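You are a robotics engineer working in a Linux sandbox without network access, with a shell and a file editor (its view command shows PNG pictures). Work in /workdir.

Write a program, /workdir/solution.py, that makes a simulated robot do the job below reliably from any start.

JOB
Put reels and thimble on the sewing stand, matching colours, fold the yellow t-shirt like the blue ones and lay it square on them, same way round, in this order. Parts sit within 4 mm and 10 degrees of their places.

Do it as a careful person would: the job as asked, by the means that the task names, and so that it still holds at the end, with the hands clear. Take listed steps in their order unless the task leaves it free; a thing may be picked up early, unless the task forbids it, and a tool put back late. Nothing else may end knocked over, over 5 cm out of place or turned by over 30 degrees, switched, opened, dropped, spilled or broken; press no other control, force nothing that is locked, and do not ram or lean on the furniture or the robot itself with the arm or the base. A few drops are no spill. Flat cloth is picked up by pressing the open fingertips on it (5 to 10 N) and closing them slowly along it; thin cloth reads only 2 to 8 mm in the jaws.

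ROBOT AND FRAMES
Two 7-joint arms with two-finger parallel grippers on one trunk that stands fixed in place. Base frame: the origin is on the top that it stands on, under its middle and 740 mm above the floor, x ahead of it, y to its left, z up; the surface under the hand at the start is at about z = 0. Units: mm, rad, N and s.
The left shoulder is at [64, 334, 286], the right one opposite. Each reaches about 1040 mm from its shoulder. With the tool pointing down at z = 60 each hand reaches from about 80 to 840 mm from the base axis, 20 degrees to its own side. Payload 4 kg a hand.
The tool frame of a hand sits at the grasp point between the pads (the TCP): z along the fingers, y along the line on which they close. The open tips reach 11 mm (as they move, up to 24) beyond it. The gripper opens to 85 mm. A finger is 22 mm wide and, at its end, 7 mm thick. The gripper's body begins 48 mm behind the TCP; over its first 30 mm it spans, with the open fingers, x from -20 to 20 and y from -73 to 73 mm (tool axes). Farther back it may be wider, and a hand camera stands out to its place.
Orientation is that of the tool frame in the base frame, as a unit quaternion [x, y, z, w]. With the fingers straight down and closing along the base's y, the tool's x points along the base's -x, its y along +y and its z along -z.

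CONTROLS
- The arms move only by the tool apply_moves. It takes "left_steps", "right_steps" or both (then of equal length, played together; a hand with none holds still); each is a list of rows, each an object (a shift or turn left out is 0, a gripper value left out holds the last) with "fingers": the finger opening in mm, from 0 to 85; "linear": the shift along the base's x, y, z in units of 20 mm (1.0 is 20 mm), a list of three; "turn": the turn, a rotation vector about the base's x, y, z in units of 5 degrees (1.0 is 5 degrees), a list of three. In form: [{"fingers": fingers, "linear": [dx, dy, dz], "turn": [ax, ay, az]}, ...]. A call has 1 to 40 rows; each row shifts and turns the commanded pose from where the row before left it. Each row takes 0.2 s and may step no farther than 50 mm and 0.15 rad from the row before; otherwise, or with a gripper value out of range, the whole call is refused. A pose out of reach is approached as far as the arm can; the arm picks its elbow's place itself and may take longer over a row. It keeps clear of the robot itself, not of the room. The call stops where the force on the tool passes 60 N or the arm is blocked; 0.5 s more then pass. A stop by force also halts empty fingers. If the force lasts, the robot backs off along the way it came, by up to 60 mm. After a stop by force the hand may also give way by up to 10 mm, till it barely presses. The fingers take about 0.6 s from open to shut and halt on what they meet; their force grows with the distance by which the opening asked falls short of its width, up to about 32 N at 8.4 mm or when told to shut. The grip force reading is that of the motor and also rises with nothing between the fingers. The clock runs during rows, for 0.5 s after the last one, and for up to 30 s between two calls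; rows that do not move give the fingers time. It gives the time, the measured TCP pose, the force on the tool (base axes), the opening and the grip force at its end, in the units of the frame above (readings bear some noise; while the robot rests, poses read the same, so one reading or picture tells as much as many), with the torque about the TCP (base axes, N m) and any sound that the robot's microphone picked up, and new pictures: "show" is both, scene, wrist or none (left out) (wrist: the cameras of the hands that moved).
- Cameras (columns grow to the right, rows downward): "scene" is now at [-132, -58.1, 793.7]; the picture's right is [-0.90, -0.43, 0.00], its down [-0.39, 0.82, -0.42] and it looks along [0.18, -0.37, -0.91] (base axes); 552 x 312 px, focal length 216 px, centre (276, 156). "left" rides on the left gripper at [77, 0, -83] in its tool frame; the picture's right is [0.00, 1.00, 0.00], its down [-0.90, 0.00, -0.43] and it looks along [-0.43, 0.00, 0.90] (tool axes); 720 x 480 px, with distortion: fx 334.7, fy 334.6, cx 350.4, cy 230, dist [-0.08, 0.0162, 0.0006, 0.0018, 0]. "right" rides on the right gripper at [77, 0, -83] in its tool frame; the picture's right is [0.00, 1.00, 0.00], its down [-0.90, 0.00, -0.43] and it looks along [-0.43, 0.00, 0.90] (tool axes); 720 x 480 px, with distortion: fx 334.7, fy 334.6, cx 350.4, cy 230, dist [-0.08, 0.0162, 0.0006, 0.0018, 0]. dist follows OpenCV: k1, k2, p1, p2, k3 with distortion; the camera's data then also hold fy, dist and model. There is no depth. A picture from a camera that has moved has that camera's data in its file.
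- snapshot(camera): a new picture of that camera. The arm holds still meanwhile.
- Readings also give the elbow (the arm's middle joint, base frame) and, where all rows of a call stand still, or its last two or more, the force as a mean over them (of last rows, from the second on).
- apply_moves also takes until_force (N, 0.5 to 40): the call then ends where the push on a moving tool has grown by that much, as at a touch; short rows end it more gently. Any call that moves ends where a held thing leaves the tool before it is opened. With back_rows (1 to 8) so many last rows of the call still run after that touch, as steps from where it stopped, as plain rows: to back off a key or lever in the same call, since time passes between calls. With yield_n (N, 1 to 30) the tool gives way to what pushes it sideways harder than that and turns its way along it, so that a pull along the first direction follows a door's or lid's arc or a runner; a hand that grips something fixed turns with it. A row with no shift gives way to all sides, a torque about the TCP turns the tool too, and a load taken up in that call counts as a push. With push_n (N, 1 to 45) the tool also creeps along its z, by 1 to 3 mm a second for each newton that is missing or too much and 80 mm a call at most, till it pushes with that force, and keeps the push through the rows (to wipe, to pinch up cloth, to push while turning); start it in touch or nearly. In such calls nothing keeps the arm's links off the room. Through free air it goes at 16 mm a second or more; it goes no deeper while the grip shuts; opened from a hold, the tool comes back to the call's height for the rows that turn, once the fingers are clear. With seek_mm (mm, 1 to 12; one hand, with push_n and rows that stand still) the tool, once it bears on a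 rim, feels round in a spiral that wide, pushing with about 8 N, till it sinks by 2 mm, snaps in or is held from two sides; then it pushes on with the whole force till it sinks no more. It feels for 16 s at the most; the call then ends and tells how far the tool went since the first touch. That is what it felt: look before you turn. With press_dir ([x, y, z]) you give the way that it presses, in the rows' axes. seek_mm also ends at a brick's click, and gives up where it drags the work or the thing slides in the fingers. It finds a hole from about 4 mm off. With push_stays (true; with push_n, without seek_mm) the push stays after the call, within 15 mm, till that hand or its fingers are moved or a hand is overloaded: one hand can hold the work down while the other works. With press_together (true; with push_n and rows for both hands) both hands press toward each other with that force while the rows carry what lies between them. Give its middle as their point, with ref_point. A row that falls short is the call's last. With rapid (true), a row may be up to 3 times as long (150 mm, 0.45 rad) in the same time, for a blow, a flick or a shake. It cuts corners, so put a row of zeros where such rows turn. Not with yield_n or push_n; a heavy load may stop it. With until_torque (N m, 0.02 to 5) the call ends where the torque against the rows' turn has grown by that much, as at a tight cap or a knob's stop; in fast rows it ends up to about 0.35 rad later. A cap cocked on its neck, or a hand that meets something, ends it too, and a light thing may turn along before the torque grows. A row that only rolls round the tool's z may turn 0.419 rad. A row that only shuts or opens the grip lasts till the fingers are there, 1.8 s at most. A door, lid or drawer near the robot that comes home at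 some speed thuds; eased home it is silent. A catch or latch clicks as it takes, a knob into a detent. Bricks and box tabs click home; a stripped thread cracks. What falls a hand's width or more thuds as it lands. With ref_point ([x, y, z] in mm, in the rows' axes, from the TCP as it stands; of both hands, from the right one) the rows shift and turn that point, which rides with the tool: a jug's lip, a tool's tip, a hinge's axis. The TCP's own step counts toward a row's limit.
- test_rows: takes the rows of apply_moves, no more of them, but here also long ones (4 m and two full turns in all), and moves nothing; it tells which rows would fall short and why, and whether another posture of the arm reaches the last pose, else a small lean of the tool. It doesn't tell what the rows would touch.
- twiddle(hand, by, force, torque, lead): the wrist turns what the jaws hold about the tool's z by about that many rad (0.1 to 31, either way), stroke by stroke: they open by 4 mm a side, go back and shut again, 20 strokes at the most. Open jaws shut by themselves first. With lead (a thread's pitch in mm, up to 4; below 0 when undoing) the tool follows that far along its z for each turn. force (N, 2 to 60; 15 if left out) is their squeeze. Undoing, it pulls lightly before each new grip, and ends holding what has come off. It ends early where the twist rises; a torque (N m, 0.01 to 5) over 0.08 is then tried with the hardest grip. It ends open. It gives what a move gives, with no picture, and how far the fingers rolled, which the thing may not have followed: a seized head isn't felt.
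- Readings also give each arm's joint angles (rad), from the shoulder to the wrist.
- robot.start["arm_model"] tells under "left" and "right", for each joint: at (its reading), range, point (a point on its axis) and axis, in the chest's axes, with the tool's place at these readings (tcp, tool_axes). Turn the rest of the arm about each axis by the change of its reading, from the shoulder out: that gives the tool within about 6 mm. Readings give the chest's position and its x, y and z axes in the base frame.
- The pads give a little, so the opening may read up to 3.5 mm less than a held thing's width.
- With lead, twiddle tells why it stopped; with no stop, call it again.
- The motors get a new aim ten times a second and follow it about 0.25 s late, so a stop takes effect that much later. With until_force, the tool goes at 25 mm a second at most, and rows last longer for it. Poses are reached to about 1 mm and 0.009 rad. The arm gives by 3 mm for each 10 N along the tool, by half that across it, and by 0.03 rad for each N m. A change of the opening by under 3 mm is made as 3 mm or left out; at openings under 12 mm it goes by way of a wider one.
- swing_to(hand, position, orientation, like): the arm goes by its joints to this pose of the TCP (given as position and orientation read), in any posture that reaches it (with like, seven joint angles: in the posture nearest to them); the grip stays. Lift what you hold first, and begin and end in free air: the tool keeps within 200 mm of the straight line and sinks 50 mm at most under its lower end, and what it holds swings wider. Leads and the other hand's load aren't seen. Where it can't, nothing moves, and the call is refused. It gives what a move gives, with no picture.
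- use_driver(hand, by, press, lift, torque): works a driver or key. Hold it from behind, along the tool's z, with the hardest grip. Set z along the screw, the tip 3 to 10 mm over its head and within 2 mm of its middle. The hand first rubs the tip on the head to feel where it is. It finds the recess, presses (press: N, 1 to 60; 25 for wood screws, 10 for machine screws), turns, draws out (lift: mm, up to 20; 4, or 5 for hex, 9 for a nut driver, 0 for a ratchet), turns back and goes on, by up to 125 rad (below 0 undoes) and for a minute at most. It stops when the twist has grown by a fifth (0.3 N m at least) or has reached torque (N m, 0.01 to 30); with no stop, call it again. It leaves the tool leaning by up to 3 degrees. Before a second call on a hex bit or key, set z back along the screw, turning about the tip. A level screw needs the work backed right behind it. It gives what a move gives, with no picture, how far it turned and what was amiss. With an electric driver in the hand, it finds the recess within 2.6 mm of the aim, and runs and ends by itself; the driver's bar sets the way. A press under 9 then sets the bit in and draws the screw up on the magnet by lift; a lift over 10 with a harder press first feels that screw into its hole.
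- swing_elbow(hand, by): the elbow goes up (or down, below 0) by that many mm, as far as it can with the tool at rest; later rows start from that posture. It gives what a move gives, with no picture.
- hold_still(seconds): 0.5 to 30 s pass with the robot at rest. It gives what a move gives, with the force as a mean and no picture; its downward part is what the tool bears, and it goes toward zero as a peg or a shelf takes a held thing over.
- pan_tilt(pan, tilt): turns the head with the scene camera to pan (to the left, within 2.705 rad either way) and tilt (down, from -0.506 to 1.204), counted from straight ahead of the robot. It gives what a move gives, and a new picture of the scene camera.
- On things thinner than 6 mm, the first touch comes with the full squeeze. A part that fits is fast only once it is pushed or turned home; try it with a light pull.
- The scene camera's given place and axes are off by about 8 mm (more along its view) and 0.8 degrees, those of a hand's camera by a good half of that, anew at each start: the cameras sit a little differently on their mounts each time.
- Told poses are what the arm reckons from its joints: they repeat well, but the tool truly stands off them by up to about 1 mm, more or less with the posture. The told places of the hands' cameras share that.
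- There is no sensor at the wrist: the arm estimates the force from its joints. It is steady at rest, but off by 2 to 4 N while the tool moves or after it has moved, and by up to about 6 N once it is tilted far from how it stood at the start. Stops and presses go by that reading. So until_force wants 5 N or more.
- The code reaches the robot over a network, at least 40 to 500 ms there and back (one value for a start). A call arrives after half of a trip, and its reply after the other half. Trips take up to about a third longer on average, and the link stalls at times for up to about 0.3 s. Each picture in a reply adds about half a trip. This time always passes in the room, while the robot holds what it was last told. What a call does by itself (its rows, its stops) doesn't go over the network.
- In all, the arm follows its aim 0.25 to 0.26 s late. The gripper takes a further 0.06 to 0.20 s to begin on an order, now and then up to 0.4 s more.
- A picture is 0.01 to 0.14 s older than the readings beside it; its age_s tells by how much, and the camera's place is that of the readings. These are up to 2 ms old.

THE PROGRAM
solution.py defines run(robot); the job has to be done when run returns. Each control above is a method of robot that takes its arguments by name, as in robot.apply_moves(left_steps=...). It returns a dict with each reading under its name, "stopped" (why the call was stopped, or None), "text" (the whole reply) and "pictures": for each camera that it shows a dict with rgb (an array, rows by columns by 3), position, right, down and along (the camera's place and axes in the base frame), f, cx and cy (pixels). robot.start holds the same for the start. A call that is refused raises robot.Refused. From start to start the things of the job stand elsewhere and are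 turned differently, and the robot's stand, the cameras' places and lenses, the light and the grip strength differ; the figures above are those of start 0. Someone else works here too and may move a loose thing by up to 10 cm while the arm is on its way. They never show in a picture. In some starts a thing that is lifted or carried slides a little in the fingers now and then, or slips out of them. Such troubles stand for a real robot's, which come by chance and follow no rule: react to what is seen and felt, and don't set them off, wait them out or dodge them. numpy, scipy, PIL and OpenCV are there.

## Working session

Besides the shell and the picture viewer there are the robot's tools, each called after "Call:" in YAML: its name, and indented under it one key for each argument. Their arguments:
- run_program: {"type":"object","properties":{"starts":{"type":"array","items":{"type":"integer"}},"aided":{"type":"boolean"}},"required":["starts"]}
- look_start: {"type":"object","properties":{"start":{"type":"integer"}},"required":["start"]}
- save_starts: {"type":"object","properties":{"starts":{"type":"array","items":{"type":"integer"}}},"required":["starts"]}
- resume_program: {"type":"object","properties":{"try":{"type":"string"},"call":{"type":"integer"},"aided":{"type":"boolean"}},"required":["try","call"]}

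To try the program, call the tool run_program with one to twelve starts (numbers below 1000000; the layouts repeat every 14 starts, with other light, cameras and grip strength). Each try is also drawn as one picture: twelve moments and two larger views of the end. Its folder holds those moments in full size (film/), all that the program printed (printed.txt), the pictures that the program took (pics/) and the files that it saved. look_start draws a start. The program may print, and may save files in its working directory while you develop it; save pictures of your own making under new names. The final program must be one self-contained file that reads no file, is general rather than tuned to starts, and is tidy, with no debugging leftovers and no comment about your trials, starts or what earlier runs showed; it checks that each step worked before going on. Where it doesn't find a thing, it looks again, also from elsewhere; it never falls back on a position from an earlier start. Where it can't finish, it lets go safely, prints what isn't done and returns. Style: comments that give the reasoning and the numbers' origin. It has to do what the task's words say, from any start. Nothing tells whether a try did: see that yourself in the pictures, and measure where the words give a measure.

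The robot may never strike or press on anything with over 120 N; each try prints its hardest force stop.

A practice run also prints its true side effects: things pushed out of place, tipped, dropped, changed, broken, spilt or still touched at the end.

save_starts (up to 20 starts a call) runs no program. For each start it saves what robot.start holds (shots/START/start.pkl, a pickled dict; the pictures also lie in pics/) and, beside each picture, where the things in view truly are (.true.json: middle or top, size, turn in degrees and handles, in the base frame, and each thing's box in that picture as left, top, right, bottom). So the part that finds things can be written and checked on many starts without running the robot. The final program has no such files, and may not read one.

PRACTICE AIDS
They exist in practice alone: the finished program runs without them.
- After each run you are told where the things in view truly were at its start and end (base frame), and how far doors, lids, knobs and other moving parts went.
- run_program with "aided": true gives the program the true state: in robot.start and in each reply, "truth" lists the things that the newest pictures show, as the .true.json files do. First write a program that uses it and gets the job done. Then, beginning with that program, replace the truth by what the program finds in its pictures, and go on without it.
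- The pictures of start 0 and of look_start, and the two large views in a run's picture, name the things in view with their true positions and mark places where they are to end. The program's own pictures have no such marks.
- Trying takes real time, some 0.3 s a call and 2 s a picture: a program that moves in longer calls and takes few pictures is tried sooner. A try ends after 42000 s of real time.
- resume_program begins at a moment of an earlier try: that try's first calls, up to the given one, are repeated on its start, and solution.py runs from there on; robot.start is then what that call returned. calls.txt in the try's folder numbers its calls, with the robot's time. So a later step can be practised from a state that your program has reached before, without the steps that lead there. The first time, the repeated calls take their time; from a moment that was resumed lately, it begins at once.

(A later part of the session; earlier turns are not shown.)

```bash
cd /workdir && cat src/a_base.py src/b_motion.py
```

```text
from collections import namedtuple
from contextlib import suppress
from copy import copy

import cv2
import numpy as np
from scipy import ndimage
from scipy.optimize import least_squares, linear_sum_assignment
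from scipy.spatial import cKDTree
from scipy.spatial.transform import Rotation as Rot

HANDS = ("left", "right")
OTHER = {"left": "right", "right": "left"}
SIDE = {"left": 1, "right": -1}
X, Y, UP = np.eye(3)


class Trouble(Exception):
    """A step did not work out; the caller looks again and starts it anew."""


# ---------------------------------------------------------------- geometry

def vec(*values):
    return np.array(values, float)


def norm(v):
    return np.linalg.norm(v, axis=-1)


def unit(v):
    v = np.asarray(v, float)
    return v / (norm(v)[..., None] + 1e-12)


def at(p, z=0.0):
    """The point over or under p at height z."""
    return vec(p[0], p[1], z)


def wrap(angle):
    return (angle + np.pi) % (2 * np.pi) - np.pi


def bearing(v):
    return np.arctan2(v[1], v[0])


def toward(angle):
    return vec(np.cos(angle), np.sin(angle), 0)


def pointing(yaw, pitch):
    return np.stack([np.cos(yaw) * np.cos(pitch), np.sin(yaw) * np.cos(pitch), np.sin(pitch)], -1)


def turn(axis, angle):
    return Rot.from_rotvec(unit(axis) * angle).as_matrix()


def turn_between(first, second):
    """Rotation vector, in base axes, that takes one orientation to another."""
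    return Rot.from_matrix(second @ first.T).as_rotvec()


def tool_axes(fingers, camera):
    """Orientation with the fingers along one direction and the camera to the side of another."""
    z = unit(fingers)
    x = unit(camera - z * (z @ camera))
    return np.stack([x, np.cross(z, x), z], 1)


def ring(radius, z=0.0, count=12):
    angles = np.arange(count) * 2 * np.pi / count
    return np.stack([radius * np.cos(angles), radius * np.sin(angles), np.full(count, z, float)], 1)


def combinations(*ranges):
    """One row for each way to take a value from every range."""
    return np.stack(np.meshgrid(*ranges, indexing="ij"), -1).reshape(-1, len(ranges)).astype(float)


def placed(points, poses):
    """The points of a thing that stands at (x, y, yaw); for many poses, one set for each."""
    points, poses = np.asarray(points, float), np.asarray(poses, float)
    x, y, yaw = (poses[..., k].reshape(poses.shape[:-1] + (1,) * (points.ndim - 1)) for k in range(3))
    u, v, w = np.moveaxis(points, -1, 0)
    return np.stack([x + u * np.cos(yaw) - v * np.sin(yaw), y + u * np.sin(yaw) + v * np.cos(yaw), w + 0 * x], -1)


def seen_from(points, pose):
    """The reverse of placed: points in the frame of a thing that stands at (x, y, yaw)."""
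    return (points - at(pose)) @ turn(UP, pose[2])


def cheapest(options):
    return min(options, key=lambda option: option[0])


def climb(score, start, spans, rounds=4):
    """The best of ever finer grids about `start`, and its score."""
    steps = combinations(*[(0, -0.5, 0.5, -1, 1) if span else (0,) for span in spans]) * spans
    for k in range(rounds):
        trials = start + steps * 0.45 ** k
        values = score(trials)
        start = trials[values.argmax()]
    return start, values.max()


# ---------------------------------------------------------------- the arms

TIP = 24.0          # shut fingertips reach this far beyond the TCP (data sheet)
BITE = 17.0         # pinched cloth sits this far beyond the TCP, just inside the tips

# A waypoint: the point `reach` mm along the fingers goes to p.  R is the wished
# orientation; `firm` weighs it about the tool's x, y and z, so that a hand that
# is far out or close to its own base may lean where the step allows it.
# On the way there the wrist may `unwind` from its stop by a whole turn.
Key = namedtuple("Key", "p R fingers firm reach unwind", defaults=(None, None, (1, 1, 1), 0.0, True))
EXACT = (40, 40, 40)


def finger_reach(opening):
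    """How far the tips stand beyond the TCP: they swing on an arc, from 24 mm shut to 11 mm open."""
    return TIP - 13.0 * (opening / 85.0) ** 2.5


def on_mast(z):
    """The middle of the head's mast, which leans back by 1 in 5 (measured in pictures)."""
    return (12 - 0.2 * z) * X + z * UP


class Arm:
    """Kinematics from robot.start["arm_model"], with balls for the arm's bulk."""

    # (link, height in the upright arm above the shoulder, radius), sized from pictures of the arm
    LINK_BALLS = ((1, 105, 50), (1, 210, 48), (2, 315, 48), (2, 421, 58),
                  (3, 525, 46), (3, 630, 42), (4, 735, 48), (5, 810, 42))
    # (x, y, z in the tool frame, radius): flange, its sensor head, gripper body,
    # knuckles, hand camera and, last, the fingers
    TOOL_BALLS = ((0, 0, -165, 44), (55, 25, -165, 24), (55, -25, -165, 24), (-35, 0, -125, 30),
                  (0, 0, -100, 42), (0, 42, -62, 24), (0, -42, -62, 24), (82, 0, -93, 28),
                  (0, 0, -25, 24), (0, 0, 8, 15))

    def __init__(self, hand, model, chest):
        self.side = SIDE[hand]
        self.limits = np.array(model["range"], float)
        self.rest = np.array(model["at"], float)
        self.points = np.array(model["point"]) + chest
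        self.cross = np.array([np.cross(np.eye(3), a) for a in unit(model["axis"])])
        self.tcp = np.array(model["tcp"]) + chest
        self.axes = Rot.from_matrix(np.array(model["tool_axes"]).T).as_matrix()
        self.shoulder = at(self.points[0], self.points[1, 2])
        R, t = (a[0] for a in self._links(np.zeros((1, 7))))
        self.link = np.array([b[0] for b in self.LINK_BALLS] + [6] * len(self.TOOL_BALLS))
        self.radius = np.array([b[-1] for b in self.LINK_BALLS + self.TOOL_BALLS], float)
        # The room kept from the other arm: the robot's own guard stops two links 22 mm apart, two hands 5 mm apart.
        self.berth = self.radius + np.where(self.link < 6, 32, 14)
        self.centres = np.array([R[k].T @ (self.shoulder + h * UP - t[k]) for k, h, _ in self.LINK_BALLS]
                                + [self.tcp + self.axes @ b[:3] for b in self.TOOL_BALLS])

    def _links(self, Q):
        angle = (Q - self.rest)[:, :, None, None]
        R = np.eye(3) + np.sin(angle) * self.cross + (1 - np.cos(angle)) * (self.cross @ self.cross)
        t = self.points[..., None] - R @ self.points[..., None]
        for k in range(1, 7):
            t[:, k] = R[:, k - 1] @ t[:, k] + t[:, k - 1]
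            R[:, k] = R[:, k - 1] @ R[:, k]
        return R, t[..., 0]

    def poses(self, Q):
        """TCP, tool axes and ball centres for each row of joint angles."""
        R, t = self._links(Q)
        balls = (R[:, self.link] @ self.centres[..., None])[..., 0] + t[:, self.link]
        return R[:, 6] @ self.tcp + t[:, 6], R[:, 6] @ self.axes, balls

    def pose(self, q):
        return tuple(a[0] for a in self.poses(q[None]))

    def elbow_up(self, tcp, R):
        """Closed-form posture with the elbow on top; it ignores the links' 12 mm offsets."""
        upper, fore, hand = (norm(a - b) for a, b in ((self.points[3], self.points[1]),
                                                      (self.points[5], self.points[3]),
                                                      (self.tcp, self.points[5])))
        wrist = tcp - hand * R[:, 2] - self.shoulder
        bend = np.arccos(np.clip((wrist @ wrist - upper ** 2 - fore ** 2) / (2 * upper * fore), -0.8, 0.9))
        lift = (np.arctan2(norm(wrist[:2]), wrist[2])
                - np.arctan2(fore * np.sin(bend), upper + fore * np.cos(bend)))
        W = turn(Y, -lift - bend) @ turn(UP, -bearing(wrist)) @ R * (-1, -1, 1)
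        q = vec(-self.side * bearing(wrist), lift, 0, bend, self.side * np.arctan2(W[1, 2], W[0, 2]),
                np.arccos(np.clip(W[2, 2], -1, 1)), self.side * np.arctan2(W[2, 1], -W[2, 0]))
        return np.clip(q, *self.limits.T)


class Room:
    """What the arms keep off: the top, upright cylinders on it, and walls."""

    def __init__(self, arms):
        # x, y, radius, height: the foot of the head's mast with its bracket, and the arms' feet
        self.fixed = [(-40, 0, 35, 120), (25, 0, 45, 120)] + [(*a.shoulder[:2], 55, 340) for a in arms]
        self.things = {}
        self.low, self.high = vec(-2000, -2000), vec(2000, 2000)

    def gap(self, points):
        posts = np.array(self.fixed + [c for group in self.things.values() for c in group], float)
        out = norm(points[..., None, :2] - posts[:, :2]) - posts[:, 2]
        over = points[..., None, 2] - posts[:, 3]
        gap = np.hypot(np.maximum(out, 0), np.maximum(over, 0)) + np.minimum(np.maximum(out, over), 0)
        walls = np.minimum(points[..., :2] - self.low, self.high - points[..., :2])
        return np.minimum(np.minimum(gap.min(-1), walls.min(-1)), norm(points - on_mast(points[..., 2:])) - 28)


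class Body:
    """The robot's newest readings, and moves through waypoints for one hand or both."""

    CLEARANCE = 14.0
    # Kept from each joint's ends, because the robot places the elbow a little
    # differently from this model.  The upper arm stays off the vertical, the
    # elbow off the stretched arm, and the wrist bends one way only.
    SPARE = np.array([(0.3, 0.3), (2.42, 0.3), (0.5, 0.5), (0.35, 0.1), (0.3, 0.3), (2.4, 0.1), (0.2, 0.2)])

    def __init__(self, robot):
        self.robot = robot
        self.state = dict(robot.start)
        chest = vec(*self.state["chest position"])
        self.arm = {h: Arm(h, self.state["arm_model"][h], chest) for h in HANDS}
        self.room = Room(self.arm.values())
        self.jammed, self.missed = set(), {h: [] for h in HANDS}

    def call(self, control, **arguments):
        reply = getattr(self.robot, control)(**arguments)
        self.state.update(reply)
        return reply

    def position(self, hand, reach=0.0):
        return vec(*self.state[hand + "_position"]) + reach * self.axes(hand)[:, 2]

    def axes(self, hand):
        return Rot.from_quat(self.state[hand + "_orientation"]).as_matrix()

    def joints(self, hand):
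        return vec(*self.state[hand + "_joint angles"])

    def opening(self, hand):
        return self.state[hand + "_grip_width"]

    def force(self, hand):
        return vec(*self.state[hand + "_ft_force"])

    def _strain(self, hand, Q, key, other):
        """Weighted misfits of the postures Q for a waypoint; `other` holds the other arm's balls."""
        arm = self.arm[hand]
        tcp, R, balls = arm.poses(Q)
        twist = Rot.from_matrix(key.R.T @ R).as_rotvec()
        low, high = arm.limits[:, 0] + self.SPARE[:, 0], arm.limits[:, 1] - self.SPARE[:, 1]
        gap = self.room.gap(balls)
        gap[:, :-2] = np.minimum(gap[:, :-2], balls[:, :-2, 2] + 6)
        gap[:, [0, -2, -1]] = np.inf  # the arm is joined to its foot, and the fingers are meant to touch
        tool = slice(len(arm.LINK_BALLS), None)
        own = norm(balls[:, tool, None] - balls[:, None, :3]) - arm.radius[:3]
        gap[:, tool] = np.minimum(gap[:, tool], own.min(-1))
        crowding = [np.maximum(self.CLEARANCE + arm.radius - gap, 0)]
        if other is not None:
            apart = (norm(balls[:, :, None] - other) - arm.berth).min(-1)
            crowding.append(np.maximum(arm.berth - apart, 0))
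        return np.hstack([0.5 * (tcp + key.reach * R[:, :, 2] - key.p), twist * key.firm,
                          30 * (np.maximum(Q - high, 0) + np.minimum(Q - low, 0)),
                          1.5 * Q[:, 2:3] * (0.25 + np.abs(np.sin(Q[:, 1:2]))), 0.12 * np.hstack(crowding)])

    def _settle(self, hand, q, key, other, rounds):
        """Damped Gauss-Newton steps on the strain; gives the posture and its cost."""
        probe = np.vstack([np.zeros(7), 1e-4 * np.eye(7)])
        shares = vec(0, 0.1, 0.3, 0.6, 1)[:, None]
        for _ in range(rounds):
            strain = self._strain(hand, q + probe, key, other)
            slope = (strain[1:] - strain[0]) / 1e-4
            step = -np.linalg.solve(slope @ slope.T + 0.02 * np.eye(7), slope @ strain[0])
            trials = q + shares * step * min(1, 0.4 / (np.abs(step).max() + 1e-9))
            # The position weighs so much that each trial is first pulled back onto it.
            tcp, R, _ = self.arm[hand].poses(trials)
            aim = strain[0, :3] + (trials - q) @ slope[:, :3]
            trials += (aim - 0.5 * (tcp + key.reach * R[:, :, 2] - key.p)) @ np.linalg.pinv(slope[:, :3], 0.02)
            costs = (self._strain(hand, trials, key, other) ** 2).sum(1)
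            q, cost = trials[costs.argmin()], costs.min()
            if costs[0] - cost < 1e-4:
                break
        return q, cost

    def posture(self, hand, key, near=None, other=None, rounds=20):
        """The best posture for a waypoint and its cost: about the square of the lean it needs, in rad."""
        seeds = [self.arm[hand].elbow_up(key.p - key.reach * key.R[:, 2], key.R)]
        if near is not None and np.abs(near - seeds[0]).max() > 0.7:
            seeds = [near] + seeds * bool(key.unwind or np.abs(near - seeds[0]).max() < np.pi)
        found = [self._settle(hand, q, key, other, rounds) for q in seeds]
        travel = [0 if near is None else 0.01 * norm(q - near) ** 2 for q, _ in found]
        return found[np.argmin([cost + way for (_, cost), way in zip(found, travel)])]

    def balls(self, hand, q=None):
        return self.arm[hand].pose(self.joints(hand) if q is None else q)[2]

    def _postures(self, starts, keys):
        """Postures of both arms at a waypoint for each hand that moves, and what they cost."""
        ends, costs = dict(starts), {}
        for h in keys:
            ends[h] = self.posture(h, keys[h], starts[h])[0]
        if len(keys) == 2:  # each arm gives way by half
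            ends = {h: (q + self._settle(h, q, keys[h], self.balls(OTHER[h], ends[OTHER[h]]), 4)[0]) / 2 for h, q in ends.items()}
        for h in list(keys) * len(keys):
            ends[h], costs[h] = self._settle(h, ends[h], keys[h], self.balls(OTHER[h], ends[OTHER[h]]), 6)
        return ends, sum(costs.values())

    def effort(self, ways, bound=np.inf):
        """How awkward a plan is, up to a bound."""
        postures, total = {h: self.joints(h) for h in HANDS}, 0.0
        for keys in zip(*ways.values()):
            if total > bound:
                break
            ends, cost = self._postures(postures, dict(zip(ways, keys)))
            travel = max(np.abs(ends[h] - postures[h]).max() for h in ways)
            total += cost + 0.01 * travel ** 2 + 0.003 * sum(ends[h][6] ** 2 for h in ways)
            postures = ends
        return total

    def _leg(self, starts, keys, step):
        """Postures, row by row, on the straight way from the postures `starts` to a waypoint for each hand."""
        ends = self._postures(starts, keys)[0]
        ways, count = {}, 1
        for h, key in keys.items():
            tcp, R, _ = self.arm[h].pose(starts[h])
            p, spin = tcp + key.reach * R[:, 2], turn_between(R, self.arm[h].pose(ends[h])[1])
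            # The shortest turn may run the wrist into its stop; then the joints show the way.
            halfway = self.arm[h].pose((starts[h] + ends[h]) / 2)[1]
            by_joints = norm(turn_between(turn(spin, norm(spin) / 2) @ R, halfway)) > 0.5
            ways[h] = p, R, spin, by_joints
            angle = np.abs(ends[h] - starts[h]).max() if by_joints else norm(spin)
            count = int(max(count, np.ceil(norm(key.p - p) / step), np.ceil(angle / 0.13)))
        now, track = dict(starts), []
        for done in range(count):
            share = (done + 1) / count
            for h, (p, R, spin, by_joints) in ways.items():
                wish = (self.arm[h].pose(starts[h] + share * (ends[h] - starts[h]))[1] if by_joints
                        else turn(spin, share * norm(spin)) @ R)
                key = keys[h]._replace(p=p + share * (keys[h].p - p), R=wish, firm=np.maximum(keys[h].firm, 3))
                now[h] = self._settle(h, now[h] + (ends[h] - now[h]) / (count - done), key,
                                      self.balls(OTHER[h], now[OTHER[h]]), 3)[0]
            track.append(dict(now))
        return track

    def rows(self, ways, step=45.0):
        """Rows for apply_moves that take each hand through its list of waypoints."""
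        postures = {h: self.joints(h) for h in HANDS}
        last = {h: (self.position(h), self.axes(h)) for h in ways}
        rows = {h: [] for h in ways}
        for keys in zip(*ways.values()):
            keys = {h: k if k.R is not None else k._replace(R=last[h][1]) for h, k in zip(ways, keys)}
            origin = {h: last[h][0] + k.reach * last[h][1][:, 2] for h, k in keys.items()}
            track = self._leg(postures, keys, step)
            for index, postures in enumerate(track):
                steps = {}
                for h, key in keys.items():
                    R = self.arm[h].pose(postures[h])[1]
                    if index == len(track) - 1 and norm(turn_between(R, key.R)) < 0.01:
                        R = key.R
                    tcp = origin[h] + (index + 1) / len(track) * (key.p - origin[h]) - key.reach * R[:, 2]
                    steps[h] = tcp - last[h][0], turn_between(last[h][1], R)
                    last[h] = tcp, R
                # A row may step 50 mm and 0.15 rad, in units of 20 mm and 5 degrees.
                parts = int(max(max(norm(s) / 49.5, norm(w) / 0.149) for s, w in steps.values())) + 1
                for h, (shift, spin) in steps.items():
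                    row = {"linear": (shift / parts / 20).tolist(), "turn": (np.degrees(spin) / parts / 5).tolist()}
                    if keys[h].fingers is not None:
                        row["fingers"] = float(keys[h].fingers)
                    rows[h] += [row] * parts
        return rows

    def play(self, rows, show="none", **options):
        """Runs rows, at most 40 or about 70 degrees of turning to a call; a stop not asked for is a trouble.
        The reply lists under "short" the hands that fell behind, which ends the rows too."""
        count = len(next(iter(rows.values())))
        turning = max(sum(norm(row.get("turn", [0])) for row in r) for r in rows.values())
        for some in np.array_split(np.arange(count), max(-(-count // 40), round(turning / 14))):
            for hand in rows if turning > 1 else ():
                self.raise_elbow(hand)
            aims = {h: self.position(h) + 20 * sum(vec(*r[k].get("linear", [0])) for k in some) for h, r in rows.items()}
            reply = self.call("apply_moves", **{h + "_steps": [r[k] for k in some] for h, r in rows.items()},
                              show=show if some[-1] == count - 1 else "none", **options)
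            short = [h for h in rows if norm(self.position(h) - aims[h]) > 25]
            if reply["stopped"]:
                self.jammed.update(h for h in rows if "blocked" in reply["stopped"])
                if "until_force" not in options and "push_n" not in options:
                    raise Trouble(reply["stopped"])
            if reply["stopped"] or short:
                break
        return {**reply, "short": short}

    def raise_elbow(self, hand, limit=0.42):
        """Turns of the tool swing the elbow sideways, while the plans count on it being within 10 cm of the top."""
        q = self.joints(hand)
        if abs(q[2]) * (0.25 + abs(np.sin(q[1]))) > limit:
            self.call("swing_elbow", hand=hand, by=150)
            q = self.joints(hand)
            if q[1] < 0 and abs(q[2]) > 1.2:
                self.jammed.add(hand)
                raise Trouble(f"the {hand} elbow went up on the far side of its shoulder")

    def move(self, ways, step=45.0, **options):
        """Takes each hand through its waypoints.  If one falls behind, an elbow may be in its way."""
        ways = {h: [way] if isinstance(way, Key) else way for h, way in ways.items()}
        for elbows in ((), HANDS):
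            for hand in elbows:
                self.raise_elbow(hand, 0.12)
            reply = self.play(self.rows(ways, step), **options)
            if not reply["short"]:
                return reply
        for hand in reply["short"]:
            self.jammed.add(hand)
            self.missed[hand].append(ways[hand][-1].p)
        raise Trouble(f"the {hand} hand did not get where it should")

    def _snags(self, hand, way):
        """How deep the arm would cut into a margin of 6 mm around anything, row by row."""
        arm, postures, depths = self.arm[hand], {h: self.joints(h) for h in HANDS}, []
        other = self.balls(OTHER[hand])
        for key in way:
            for postures in self._leg(postures, {hand: key}, 45.0):
                balls = self.balls(hand, postures[hand])
                gap = np.minimum(self.room.gap(balls), (norm(balls[:, None] - other) - arm.radius).min(1))
                # The robot's own guard stops a hand some 35 mm sooner at the foot of its arm.
                foot = norm(balls[:, :2] - arm.shoulder[:2]) - 90 + np.maximum(balls[:, 2] - 340, 0)
                gap[len(arm.LINK_BALLS):] = np.minimum(gap, foot)[len(arm.LINK_BALLS):]
                cramped = 0.05 * max(230 - norm(balls[-1, :2] - arm.shoulder[:2]), 0)  # the arm is folded up tight there
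                depths.append(np.maximum(arm.radius + 6 - gap, 0)[1:].max() + cramped)
        return depths

    def travel(self, hand, *keys, **options):
        """A move that goes round whatever stands in the straight way to its first waypoint."""
        here, goal = self.position(hand), keys[0].p
        halfway = self.arm[hand].pose((self.joints(hand) + self.posture(hand, keys[0])[0]) / 2)
        aside, best = unit(np.cross(UP, goal - here)), ([], self._snags(hand, keys[:1]))
        vias = [at(halfway[0], max(here[2], goal[2])), at(halfway[0], 380)]
        for via in vias + [(here + goal) / 2 + d * aside + 40 * UP for d in (110, -110, 240, -240)]:
            if any(best[1]):
                detour = [Key(via, halfway[1], keys[0].fingers)]
                best = min(best, (detour, self._snags(hand, detour + [keys[0]])), key=lambda way: sum(way[1]))
        if max(best[1]) > max(best[1][0], min(best[1][-1], 35), 16):  # the balls are 10 mm bulkier than the arm
            raise Trouble(f"there is no free way for the {hand} hand")
        return self.move({hand: best[0] + list(keys)}, **options)

    def rest(self, hand, outward=0.1, reach=450, height=380):
        way = toward(SIDE[hand] * outward)
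        return Key(at(self.arm[hand].shoulder + reach * way, height), tool_axes(-UP, way))

    def make_way(self, hand, keys):
        """Takes the other arm out of the room that this one needs at these waypoints."""
        other, radius = OTHER[hand], self.arm[hand].radius
        needed = np.array([self.balls(hand, self.posture(hand, key)[0]) for key in keys])

        def gap(q):
            return (norm(needed[:, :, None] - self.balls(other, q)) - radius - radius[:, None]).min()

        if gap(None) < 110:
            rests = [self.rest(other, a, *place) for a in (-0.3, 0.1, 0.5, 0.9) for place in ((300, 450), (450, 380))]
            costs = [cost + max(130 - gap(q), 0) / 100 + 0.01 * norm(q - self.joints(other))
                     for q, cost in (self.posture(other, rest, other=self.balls(hand)) for rest in rests)]
            self.travel(other, rests[np.argmin(costs)])

    def unjam(self):
        """Brings an arm that rows could not move on back to rest by its joints."""
        while self.jammed:
            hand = self.jammed.pop()
            rest = self.rest(hand)
            for _ in range(3):
                away = 26 * UP + sum(20 * unit(at(self.position(hand) - p))
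                                     for p in (self.arm[hand].shoulder, self.position(OTHER[hand])))
                self.call("apply_moves", **{hand + "_steps": [{"linear": (away / 20).tolist()}] * 2})
                with suppress(self.robot.Refused):
                    self.call("swing_to", hand=hand, position=rest.p.tolist(), like=self.posture(hand, rest)[0].tolist(),
                              orientation=Rot.from_matrix(rest.R).as_quat().tolist())
                    break

    def persist(self, step):
        """Does a step, and does it anew after a trouble."""
        for _ in range(3):
            self.unjam()
            with suppress(Trouble):
                return step()
        raise Trouble("the arms do not get free")

    def shift(self, shifts, step=45.0, fingers=None, **options):
        """A straight move of each hand by its own vector, without a turn."""
        count = int(max(norm(s) for s in shifts.values()) / step) + 1
        grip = {} if fingers is None else {"fingers": float(fingers)}
        return self.play({h: [{"linear": (s / count / 20).tolist(), **grip}] * count
                          for h, s in shifts.items()}, **options)

    def grip(self, hands, *openings):
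        """Takes the fingers through the openings given, a row for each."""
        return self.play({h: [{"fingers": float(w)} for w in openings] for h in hands})
```

```bash
cd /workdir && cat src/c_camera.py src/e_scene.py src/y_run.py src/z_dev.py
```

```text
# ---------------------------------------------------------------- cameras

# What a pixel shows, as bits so that a test can allow several; 0 is a hidden pixel.
GREY, DARK, WOOD, BROWN, RED, GREEN, BLUE, YELLOW = (1 << k for k in range(8))
ANY = 255


def kinds(colour):
    """Sorts colours by limits that lie midway between those of the things of the job."""
    red, green, light = np.moveaxis(colour, -1, 0)
    woody = (red > 0.09) & (red + green > 0.24)
    yellow = (green - 1.5 * red > 0.24) & (red > -0.05) & (green > 0.3)  # cloth and brass: less red than wood
    return np.uint8(np.select(
        [green < -0.22, red - green > 0.3, yellow, (red < -0.12) & (green > 0.02),
         woody & (light > -0.25), woody, light < -0.6],
        [BLUE, RED, YELLOW, GREEN, WOOD, BROWN, DARK], GREY))


def sample(image, uv):
    """Bilinear samples of a picture at an array of (column, row) pairs."""
    grid = np.float32(uv).reshape(len(uv), -1, 2)
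    values = cv2.remap(image, grid, None, cv2.INTER_LINEAR, borderMode=cv2.BORDER_REPLICATE)
    return values.reshape(uv.shape[:-1] + image.shape[2:])


def outline(corners, spacing, closed=True):
    """Evenly spread points along a polygon, and the direction of the edge at each."""
    corners = np.asarray(corners, float)
    points, directions = [], []
    for a, b in zip(corners, np.roll(corners, -1, 0) if closed else corners[1:]):
        count = max(int(round(norm(b - a) / spacing)), 1)
        points += [a + (b - a) * (k + 0.5) / count for k in range(count)]
        directions += [unit(b - a)] * count
    return np.array(points), np.array(directions)


class View:
    """A picture with its camera's pose and lens."""

    def __init__(self, picture):
        self.rgb = np.float32(picture["rgb"])
        self.eye = vec(*picture["position"])
        self.R = Rot.from_matrix(np.array([picture[k] for k in ("right", "down", "along")]).T).as_matrix()
        self.focal = vec(picture["f"], picture.get("fy", picture["f"]))
        self.centre = vec(picture["cx"], picture["cy"])
        self.dist = vec(*picture.get("dist", [0] * 5))
        # Colours are kept as log(R/G), log(G/B) and log brightness, each taken
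        # against the picture's grey parts: that removes colour cast and exposure.
        logs = np.log(cv2.GaussianBlur(self.rgb, (0, 0), 0.8) + 4)
        self.colour = np.dstack([logs[..., 0] - logs[..., 1], logs[..., 1] - logs[..., 2], logs.max(2)])
        some = self.colour[::4, ::4].reshape(-1, 3)
        grey = some[(np.abs(some[:, :2]).max(1) < 0.25) & (some[:, 2] > np.percentile(some[:, 2], 30))]
        self.colour -= np.median(grey, 0) if len(grey) > 200 else np.float32([0, 0, 4.9])
        self.kinds = np.pad(kinds(self.colour)[3:-3, 3:-3], 3)

    def corrected(self, fix):
        """The same picture from a camera that is shifted by fix[:3] and turned by fix[3:] in its own axes."""
        view = copy(self)
        view.eye = self.eye + self.R @ fix[:3]
        view.R = self.R @ Rot.from_rotvec(fix[3:]).as_matrix()
        return view

    def _bend(self, xy):
        k1, k2, p1, p2, k3 = self.dist
        x, y = xy[..., 0], xy[..., 1]
        r = np.minimum(x * x + y * y, 4)  # the polynomial only holds inside the picture
        radial = r * (k1 + r * (k2 + r * k3))
        return np.stack([x * radial + 2 * p1 * x * y + p2 * (r + 2 * x * x),
                         y * radial + 2 * p2 * x * y + p1 * (r + 2 * y * y)], -1)

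    def project(self, points):
        local = (points - self.eye) @ self.R
        xy = np.clip(local[..., :2] / np.maximum(local[..., 2:], 1e-3), -8, 8)
        return (xy + self._bend(xy)) * self.focal + self.centre

    def rays(self, uv):
        xy = bent = (np.asarray(uv, float) - self.centre) / self.focal
        for _ in range(6):
            xy = bent - self._bend(xy)
        return unit(np.concatenate([xy, np.ones_like(xy[..., :1])], -1) @ self.R.T)

    def ground(self, uv, z=0.0):
        """The points at height z that these pixels show."""
        rays = self.rays(uv)
        return self.eye + rays * (z - self.eye[2]) / np.minimum(rays[..., 2:], -0.05)

    def shows(self, uv):
        """The kind of each pixel."""
        height, width = self.kinds.shape
        return self.kinds[np.clip(np.int32(uv[..., 1] + 0.5), 0, height - 1),
                          np.clip(np.int32(uv[..., 0] + 0.5), 0, width - 1)]

    def cover(self, corners):
        """Hides what lies behind a convex thing."""
        ahead = corners[(corners - self.eye) @ self.R[:, 2] > 5]
        if len(ahead) > 2:
            cv2.fillConvexPoly(self.kinds, cv2.convexHull(np.int32(self.project(ahead))), 0)

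    def hide(self, centres, radii):
        """Hides what lies behind a chain of balls."""
        depth = (centres - self.eye) @ self.R[:, 2]
        ring = np.array([toward(a) for a in np.arange(0, 6.2, 0.5)])
        for k in range(len(centres) - 1):
            if depth[k:k + 2].min() > 40:
                rims = [c + r * ring @ tool_axes(c - self.eye, self.R[:, 0]).T
                        for c, r in zip(centres[k:k + 2], radii[k:k + 2])]
                self.cover(np.vstack(rims))


# A hand camera is off by about 4.5 mm and 0.45 degrees (data sheet).
MOUNT_ERROR = vec(4.5, 4.5, 6, 0.008, 0.008, 0.008)
# Edges of one wide-open finger in the tool frame, each running so that the lighter
# side is on the same hand.  The finger is 22 mm wide and 7 mm thick, stands
# 42.5 mm off the axis and ends 11 mm beyond the TCP; its corners are rounded by
# about 0.7 mm.  The first three edges frame its light flank beside 2 mm of rubber;
# the others are the rubber's outline.
PAD_EDGES = (((10.3, 49.8, -0.6), (10.3, 49.8, -24.6)), ((10.3, 49, -25.6), (10.3, 45, -25.6)),
             ((10.3, 44.55, -24.6), (10.3, 44.55, 7.4)),
             ((6.3, 42.5, 10.4), (-6.7, 42.5, 10.4)), ((-11, 42.7, 4.4), (-11, 42.7, -24.6)))


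def mount_fix(view, light, tcp, R):
    """How a hand camera truly sits, from where the dark pads are in `light`, its mean log picture."""
    share = np.linspace(0, 1, 10)[:, None]
    edges = np.array([vec(*a) + share * (vec(*b) - a) for a, b in PAD_EDGES])
    pads = [tcp + (edges * (1, side, 1)) @ R.T for side in (1, -1)]

    def refine(fix):
        for span, step in ((42, 1.0), (4, 0.25), (1.5, 0.125)):
            shifts = np.mgrid[-span:span + step:step, -span:span + step:step].reshape(2, -1).T[:, None]
            found, total = [], 0
            for side, pad in zip((1, -1), pads):
                uv = view.corrected(fix).project(pad)
                outward = (side * unit(np.gradient(uv, axis=1))[..., ::-1] * (-1, 1)).reshape(-1, 2)
                spots = uv.reshape(-1, 2) + shifts
                contrast = sample(light, spots + 1.2 * outward) - sample(light, spots - 1.2 * outward)
                scores = (contrast / np.sqrt(np.abs(contrast) + 0.05)).sum(1)
                found.append(spots[scores.argmax()].mean(0))
                total += scores.max()

            def misfit(x):
                shown = [view.corrected(x * MOUNT_ERROR).project(pad).mean((0, 1)) for pad in pads]
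                return np.append((np.array(shown) - found) / 0.4, x)

            fix = least_squares(misfit, fix / MOUNT_ERROR).x * MOUNT_ERROR
        return -total, fix

    # A shift along the view changes the pads' size, which sliding the edges about cannot undo.
    return cheapest(refine(vec(0, 0, along, 0, 0, 0)) for along in (-10, 0, 10))[1]


class Eyes:
    """Takes pictures, corrects the hand cameras' poses and masks the robot itself."""

    def __init__(self, body):
        self.body = body
        self.lights = {h: [] for h in HANDS}
        self.fix = {h: np.zeros(6) for h in HANDS}
        self.leaflet = np.zeros((0, 3))
        for hand in HANDS:
            self.view(hand, body.state["pictures"][hand])

    def look(self, camera):
        return self.view(camera, self.body.call("snapshot", camera=camera)["pictures"][camera])

    def view(self, camera, picture):
        body, view = self.body, View(picture)
        if camera in HANDS:
            tcp, R, half = body.position(camera), body.axes(camera), body.opening(camera) / 2
            if half > 42 and len(self.lights[camera]) < 6:
                # In the mean of several pictures the background blurs and the pads stay sharp.
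                self.lights[camera].append(view.colour[..., 2])
                self.fix[camera] = mount_fix(view, np.mean(self.lights[camera], 0), tcp, R)
            view = view.corrected(self.fix[camera])
            for side in (1, -1):
                finger = np.array([(0, half + 4, finger_reach(2 * half) - 6), (0, half + 7, -22),
                                   (0, half + 10, -40), (0, 50, -70), (0, 0, -75)])
                view.hide(tcp + (finger * (1, side, 1)) @ R.T, (13, 15, 20, 30, 36))
            view.kinds[430:] = 0
        for hand, arm in body.arm.items():
            balls = body.balls(hand)
            chain = [0, 3, 6] if hand == camera else [0, 3, 6, 8, 12, 15, 13, 14, 16, 17]
            view.hide(np.vstack([at(arm.shoulder, 30), arm.shoulder, balls[chain]]),
                      np.append((50, 55), arm.radius[chain] + 12))
        view.hide(np.array([(25, 0, 40), (10, 0, 110), *map(on_mast, (200, 450, 650))]), (62, 62, 28, 28, 28))
        view.cover(self.leaflet)
        return view


class Plan:
    """A view from straight above, put together from pictures, of what lies at one height."""

    BEND = 20.0     # radius with which the shirt hangs over an edge

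    def __init__(self, views, middle, half, cell=2.0, z=4.0, brink=np.inf):
        self.cell, self.z = cell, z
        self.corner = middle[:2] - half
        counts = np.int_(2 * np.broadcast_to(half, 2) / cell)
        self.points = self.world(np.mgrid[:counts[0], :counts[1]].T)
        self.colour = np.zeros(self.points.shape, np.float32)
        best = np.zeros(self.points.shape[:2])
        # What hangs down beyond x = brink is drawn as if it lay flat.
        over = np.maximum(self.points[..., :1] - brink, 0)
        angle = np.minimum(over / self.BEND, np.pi / 2)
        normals = np.sin(angle) * X + np.cos(angle) * UP
        surface = self.points + self.BEND * (normals - UP) - over * X - (over - self.BEND * angle) * UP
        for view in views:
            uv, sight = view.project(surface), view.eye - surface
            sharpness = view.focal[0] * np.maximum((sight * normals).sum(-1), 0) ** 2 / norm(sight) ** 3
            sharpness *= view.shows(uv) > 0
            self.colour[sharpness > best] = sample(view.colour, uv)[sharpness > best]
            best = np.maximum(best, sharpness)
        self.kinds = kinds(self.colour) * (best > 0)

    def world(self, cells):
        xy = self.corner + self.cell * np.asarray(cells, float)
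        return np.concatenate([xy, np.full_like(xy[..., :1], self.z)], -1)

    def cells(self, points):
        return (points[..., :2] - self.corner) / self.cell

    def patch(self, mask):
        """The largest connected part of a mask, without holes."""
        labels, count = ndimage.label(ndimage.binary_opening(mask))
        if not count:
            return labels > 0
        return ndimage.binary_fill_holes(labels == np.bincount(labels[labels > 0]).argmax())

    def contour(self, mask):
        found = cv2.findContours(np.uint8(mask), cv2.RETR_EXTERNAL, cv2.CHAIN_APPROX_NONE)[0]
        return self.world(max(found, key=len)[:, 0])


# ---------------------------------------------------------------- the survey

YAWS = np.arange(16) * np.pi / 8
DOWN = tool_axes(-UP, X)
CAMERA = vec(77, 0, -83)    # a hand camera's place in its tool frame


def leaning(yaw, lean=0.0):
    """Fingers down with the camera toward `yaw`; a lean swings the fingers to the camera's side and lifts it."""
    return turn(UP, yaw) @ turn(Y, -lean) @ DOWN


def viewpoint(spot, R, angle, distance, fingers=None):
    """The hand's place from which its camera sees a spot this far off the fingers' direction."""
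    return Key(spot - R @ (CAMERA + distance * vec(-np.sin(angle), 0, np.cos(angle))), R, fingers)


def grip_cost(body, hand, key):
    """How awkward a grip is for the arm, and for the open fingers between other things."""
    q, cost = body.posture(hand, key, rounds=6)
    cost += 2 * sum(norm(p - key.p) < 60 for p in body.missed[hand])
    pads = key.p + np.outer((0.5, -0.5), (key.fingers + 8) * key.R[:, 1])
    return cost + 0.01 * q[6] ** 2 + 0.005 * (np.maximum(22 - body.room.gap(pads), 0) ** 2).sum()


class Scene:
    """The robot with what it knows of the top and the larger things on it."""

    def __init__(self, robot):
        self.body = Body(robot)
        self.eyes = Eyes(self.body)
        self.table, self.cloth = None, {}

    def explore(self):
        """Finds the top with the head alone, so that the hands know where they may go to look closer."""
        room = self.body.room
        sweep = [self.eyes.view("scene", self.body.call("pan_tilt", pan=pan, tilt=1.15)["pictures"]["scene"])
                 for pan in (-1.1, 1.1, 0)]
        self.table = Table(sweep)
        room.low, room.high = self.table.walls
        views = self.survey()
        self.table = Table(sweep + views)
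        room.low, room.high = self.table.walls
        leaflet = find_leaflet(sweep + views, self.table)
        if leaflet is not None:
            # Its print shows a stand and reels, so it is masked in every picture.
            self.eyes.leaflet = placed(LEAFLET_BULK, leaflet)
            rows = ((25, 30, 75), (75, 35, 170), (150, 50, 270))  # from the foot: distance, radius, height
            room.things["leaflet"] = [(*placed((along, back, 0), leaflet)[:2], radius, height)
                                      for back, radius, height in rows for along in range(-180, 181, 45)]
            for view in views:
                view.cover(self.eyes.leaflet)
        self.note_cloth(views)
        return views

    def survey(self, variant=0):
        """Pictures of the whole top from four places along it; each variant looks from other sides."""
        (_, right), (front, left) = self.table.edges
        x = np.clip(front - 110, 330, 400) - (0, 50, 50, -60)[variant % 4]
        stations = np.linspace(left - 190, right + 190, 4)
        views = []
        for ys in (stations[1::2], stations[::2]):
            yaw = (0, 1.1, -1.1, 0)[variant % 4]
            lean = 0.45 - np.arctan2(x + CAMERA[0] - self.table.middle[0], 500) if yaw == 0 else 0.15
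            reply = self.body.move({h: Key(vec(x, y, 420), leaning(yaw, lean), 85) for h, y in zip(HANDS, ys)},
                                   show="wrist")
            views += [self.eyes.view(h, reply["pictures"][h]) for h in HANDS]
        return views

    def note_cloth(self, views):
        """Tells the planner where the shirts lie."""
        plan = Plan(views, self.table.middle, np.ptp(self.table.edges, axis=0) / 2, cell=6.0, z=20.0)
        for name, kind, height in (("pile", BLUE, 45), ("shirt", YELLOW, 65)):
            patch = plan.patch(plan.kinds == kind)
            if patch.any():
                rim = plan.contour(patch)[::4]
                self.cloth[name] = rim.mean(0)
                self.body.room.things[name] = [(*(p + 12 * unit(rim.mean(0) - p))[:2], 15, height) for p in rim]

    def open_spot(self, hand, near):
        """A place on the bare top, in easy reach of a hand and not far from a point."""
        spots = self.table.spots(20)
        free = np.minimum(self.body.room.gap(spots), self.table.inside(spots) + 30)
        stretch = np.abs(norm(spots - at(self.body.arm[hand].shoulder)) - 420)
        return spots[np.argmin(0.3 * stretch + 0.05 * norm(spots - near) - np.minimum(free, 110))]

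    def look_from(self, hand, *keys):
        return self.eyes.view(hand, self.body.travel(hand, *keys, show="wrist")["pictures"][hand])

    def look_at(self, spot, slant, distance, sides=YAWS, aims=(0.45, 0.15)):
        """A picture of a spot, `slant` rad off the vertical, from as near to one of some sides as an arm can."""
        options = []
        for hand in sorted(HANDS, key=lambda h: norm(self.body.arm[h].shoulder - spot)):
            if not options or cheapest(options)[0] > 0.6:
                for yaw in sides[0] + YAWS[::2]:
                    for R, angle in zip((leaning(yaw, aims[0] - slant), leaning(yaw + np.pi, aims[1] + slant)), aims):
                        # Where the hand has to lean, it is placed anew so that the spot stays in the picture.
                        q, cost = self.body.posture(hand, viewpoint(spot, R, angle, distance), rounds=8)
                        key = viewpoint(spot, self.body.arm[hand].pose(q)[1], angle, distance, 85)
                        cost += grip_cost(self.body, hand, key) + 0.5 * np.abs(wrap(yaw - vec(*sides))).min() ** 2
                        options.append((cost + 0.02 * norm(turn_between(self.body.axes(hand), R)), hand, key))
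        _, hand, key = cheapest(options)
        self.body.make_way(hand, [key])
        return self.look_from(hand, key)

    def overlook(self, spot):
        """A picture from each hand; together they show 48 by 100 cm about a spot, clear of the fingers."""
        keys = {h: viewpoint(at(spot) + SIDE[h] * 140 * Y, DOWN, 0.33, 490, 85) for h in HANDS}
        reply = self.body.move(keys, show="wrist")
        return [self.eyes.view(h, reply["pictures"][h]) for h in HANDS]


# ---------------------------------------------------------------- the job

def run(robot):
    scene = Scene(robot)
    parts, folded = [*THREADS, "thimble"], False
    try:
        sewing = Sewing(scene, scene.body.persist(scene.explore))
        parts = sewing.run()
        if sewing.stand:
            scene.body.room.things["stand"] = [(*sewing.stand.middle[:2], 72, 80)]  # cloth keeps a wider berth than fingers
        folded = Folding(scene).run()
        parts = sewing.run(doubt=True)  # the shirt may have brushed the stand
    except (Trouble, robot.Refused) as trouble:
        print("Stopped:", trouble)
    if parts:
        print("Not on the stand:", ", ".join(name if name == "thimble" else name + " reel" for name in parts))
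    if not folded:
        print("The yellow t-shirt does not lie folded on the pile.")


# ================= development only
import os, time, json, builtins, pickle, traceback
np.set_printoptions(precision=1, suppress=True, linewidth=160)
_LOG = []
def log(*a):
    if not os.path.exists('.link'): return builtins.print(*a)
    if not _LOG: _LOG.append(open('log.txt', 'w'))
    builtins.print(*a, file=_LOG[0], flush=True)
T0 = time.time(); LIMIT = [1e9]
class TimeUp(BaseException): pass
class Spy:
    def __init__(s, robot):
        s._r = robot; s.start = robot.start; s.Refused = robot.Refused; s.n = 0; s.k = 0; s.truth = {}; s.t = robot.start.get('time_s', 0); s.tag = ''; s.st = {}; s.extra = {}
        if 'left_position' not in s.start: s.start = dict(s.start, **{k: v for k, v in robot.hold_still(seconds=0.5).items() if k != 'pictures'})
        if 'arm_model' not in s.start: s.start = dict(s.start, arm_model=ARM_MODEL)
        s.note(s.start); globals()['SPY'] = s
    def note(s, r):
        s.st.update({k: v for k, v in r.items() if k.startswith(('left_', 'right_', 'head'))})
        for t in r.get('truth', []):
            if t['name'] == 'folded blue t-shirt' and t['centre'][2] < 20: continue
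            s.truth[t['name']] = t
    def shirt(s):
        t = s.truth.get('yellow t-shirt')
        if t: log('   SHIRT', np.int_(t['own_corners']).tolist(), np.int_(t['neck']).tolist(), t['lies_open'], t['top_z'])
        return t
    def __getattr__(s, name):
        def f(**kw):
            t = time.time(); s.n += 1
            if t - T0 > LIMIT[0]: raise TimeUp()
            try: r = getattr(s._r, name)(**kw)
            except s.Refused as e:
                log(f'#{s.n} {name} REFUSED', e); raise
            s.note(r); who = [f.name for f in traceback.extract_stack()[:-1] if f.name not in ('call', 'play', 'move', 'shift', 'grip', 'snap', 'travel', 'look', '<listcomp>', '<dictcomp>', '<lambda>')][-1]
            hs = [h for h in HANDS if h + '_steps' in kw or kw.get('hand') == h]
            extra = [l[:170] for l in r['text'].split('\n') if not l.startswith(('time_s', 'left_', 'right_', 'chest', 'head', 'taken', 'stopped')) and 'joints allow' not in l]
            if 'time_s' in r:
                n = len(kw.get(hs[0] + '_steps', [])) if hs else ''
                log(f"#{s.n} {who}{'' if name == 'apply_moves' else ':' + name} {n} t{r['time_s']:.0f} +{r['time_s'] - s.t:.1f} r{time.time() - t:.0f}",
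                    *[f"{h[0]}:{np.round(r[h + '_position']).astype(int).tolist()} w{r[h + '_grip_width']} F{r[h + '_ft_force']} q{np.round(r[h + '_joint angles'], 1).tolist()}".replace(', ', ',') for h in hs],
                    (r['stopped'] or '').replace('the force on the tool changed by as much as was asked', 'TOUCH').split('; the commanded')[0][:150], extra or '')
                s.t = r['time_s']
            for cam, pic in r['pictures'].items():
                s.k += 1; nm = f'v{s.k:03d}_{cam}_{s.tag or who}'
                cv2.imwrite(nm + '.png', pic['rgb'][..., ::-1]); log(f'#{s.n} pic', nm)
                json.dump(dict(cam={k: (v.tolist() if hasattr(v, 'tolist') else v) for k, v in pic.items() if k != 'rgb'}, truth=s.truth, call=s.n, st=s.st, **s.extra, **({'fix': {h: EYES.fix[h].tolist() for h in HANDS}} if 'EYES' in globals() else {})), open(nm + '.json', 'w'))
            return r
        return f
ARM_MODEL = {'left': {'at': [0.83671, 0.64839, 0.11659, 0.72867, -0.07138, 1.76732, 2.38377], 'range': [[-3.05433, 3.05433], [-2.19911, 2.19911], [-3.05433, 3.05433], [0.03491, 2.53073], [-3.05433, 3.05433], [-2.04204, 2.04204], [-3.05433, 3.05433]], 'point': [[60.0, 330.0, -128.3], [64.0, 333.6, 0.0], [153.8, 243.5, 167.7], [234.6, 144.5, 335.0], [378.8, -0.6, 375.2], [454.2, -72.2, 395.9], [454.1, -72.3, 228.4]], 'axis': [[0.0, 0.0, -1.0], [0.7425, 0.6699, 0.0], [0.4045, -0.4484, 0.7971], [0.6754, 0.7341, 0.0702], [0.7124, -0.6741, 0.1952], [0.6872, 0.7264, 0.0002], [0.0001, 0.0002, -1.0]], 'slides': [False, False, False, False, False, False, False], 'tcp': [454.1, -72.2, 86.4], 'tool_axes': [[-1.0, -0.0001, -0.0001], [-0.0001, 1.0, 0.0002], [0.0001, 0.0002, -1.0]]}, 'right': {'at': [-1.35577, 0.4105, 0.31556, 1.40848, -0.12531, 1.34355, -1.46398], 'range':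 [[-3.05433, 3.05433], [-2.19911, 2.19911], [-3.05433, 3.05433], [0.03491, 2.53073], [-3.05433, 3.05433], [-2.04204, 2.04204], [-3.05433, 3.05433]], 'point': [[60.0, -330.0, -128.3], [54.7, -331.1, 0.0], [66.4, -414.5, 192.9], [90.6, -497.0, 385.1], [75.7, -699.4, 337.1], [65.1, -802.1, 313.2], [64.9, -801.9, 145.7]], 'axis': [[0.0, 0.0, 1.0], [0.977, 0.2133, 0.0], [-0.0851, 0.3899, -0.9169], [0.9895, -0.0752, -0.1238], [0.1019, 0.9688, 0.2261], [0.9946, -0.1041, -0.0022], [0.0021, -0.001, 1.0]], 'slides': [False, False, False, False, False, False, False], 'tcp': [64.6, -801.8, 3.7], 'tool_axes': [[-1.0, -0.0025, 0.0021], [-0.0025, 1.0, 0.001], [-0.0021, 0.001, -1.0]]}}
def PEEK(tag):
    if os.path.exists('.link'):
        old, SPY.tag = SPY.tag, tag; SPY.snapshot(camera='scene'); SPY.tag = old; SPY.shirt()
```

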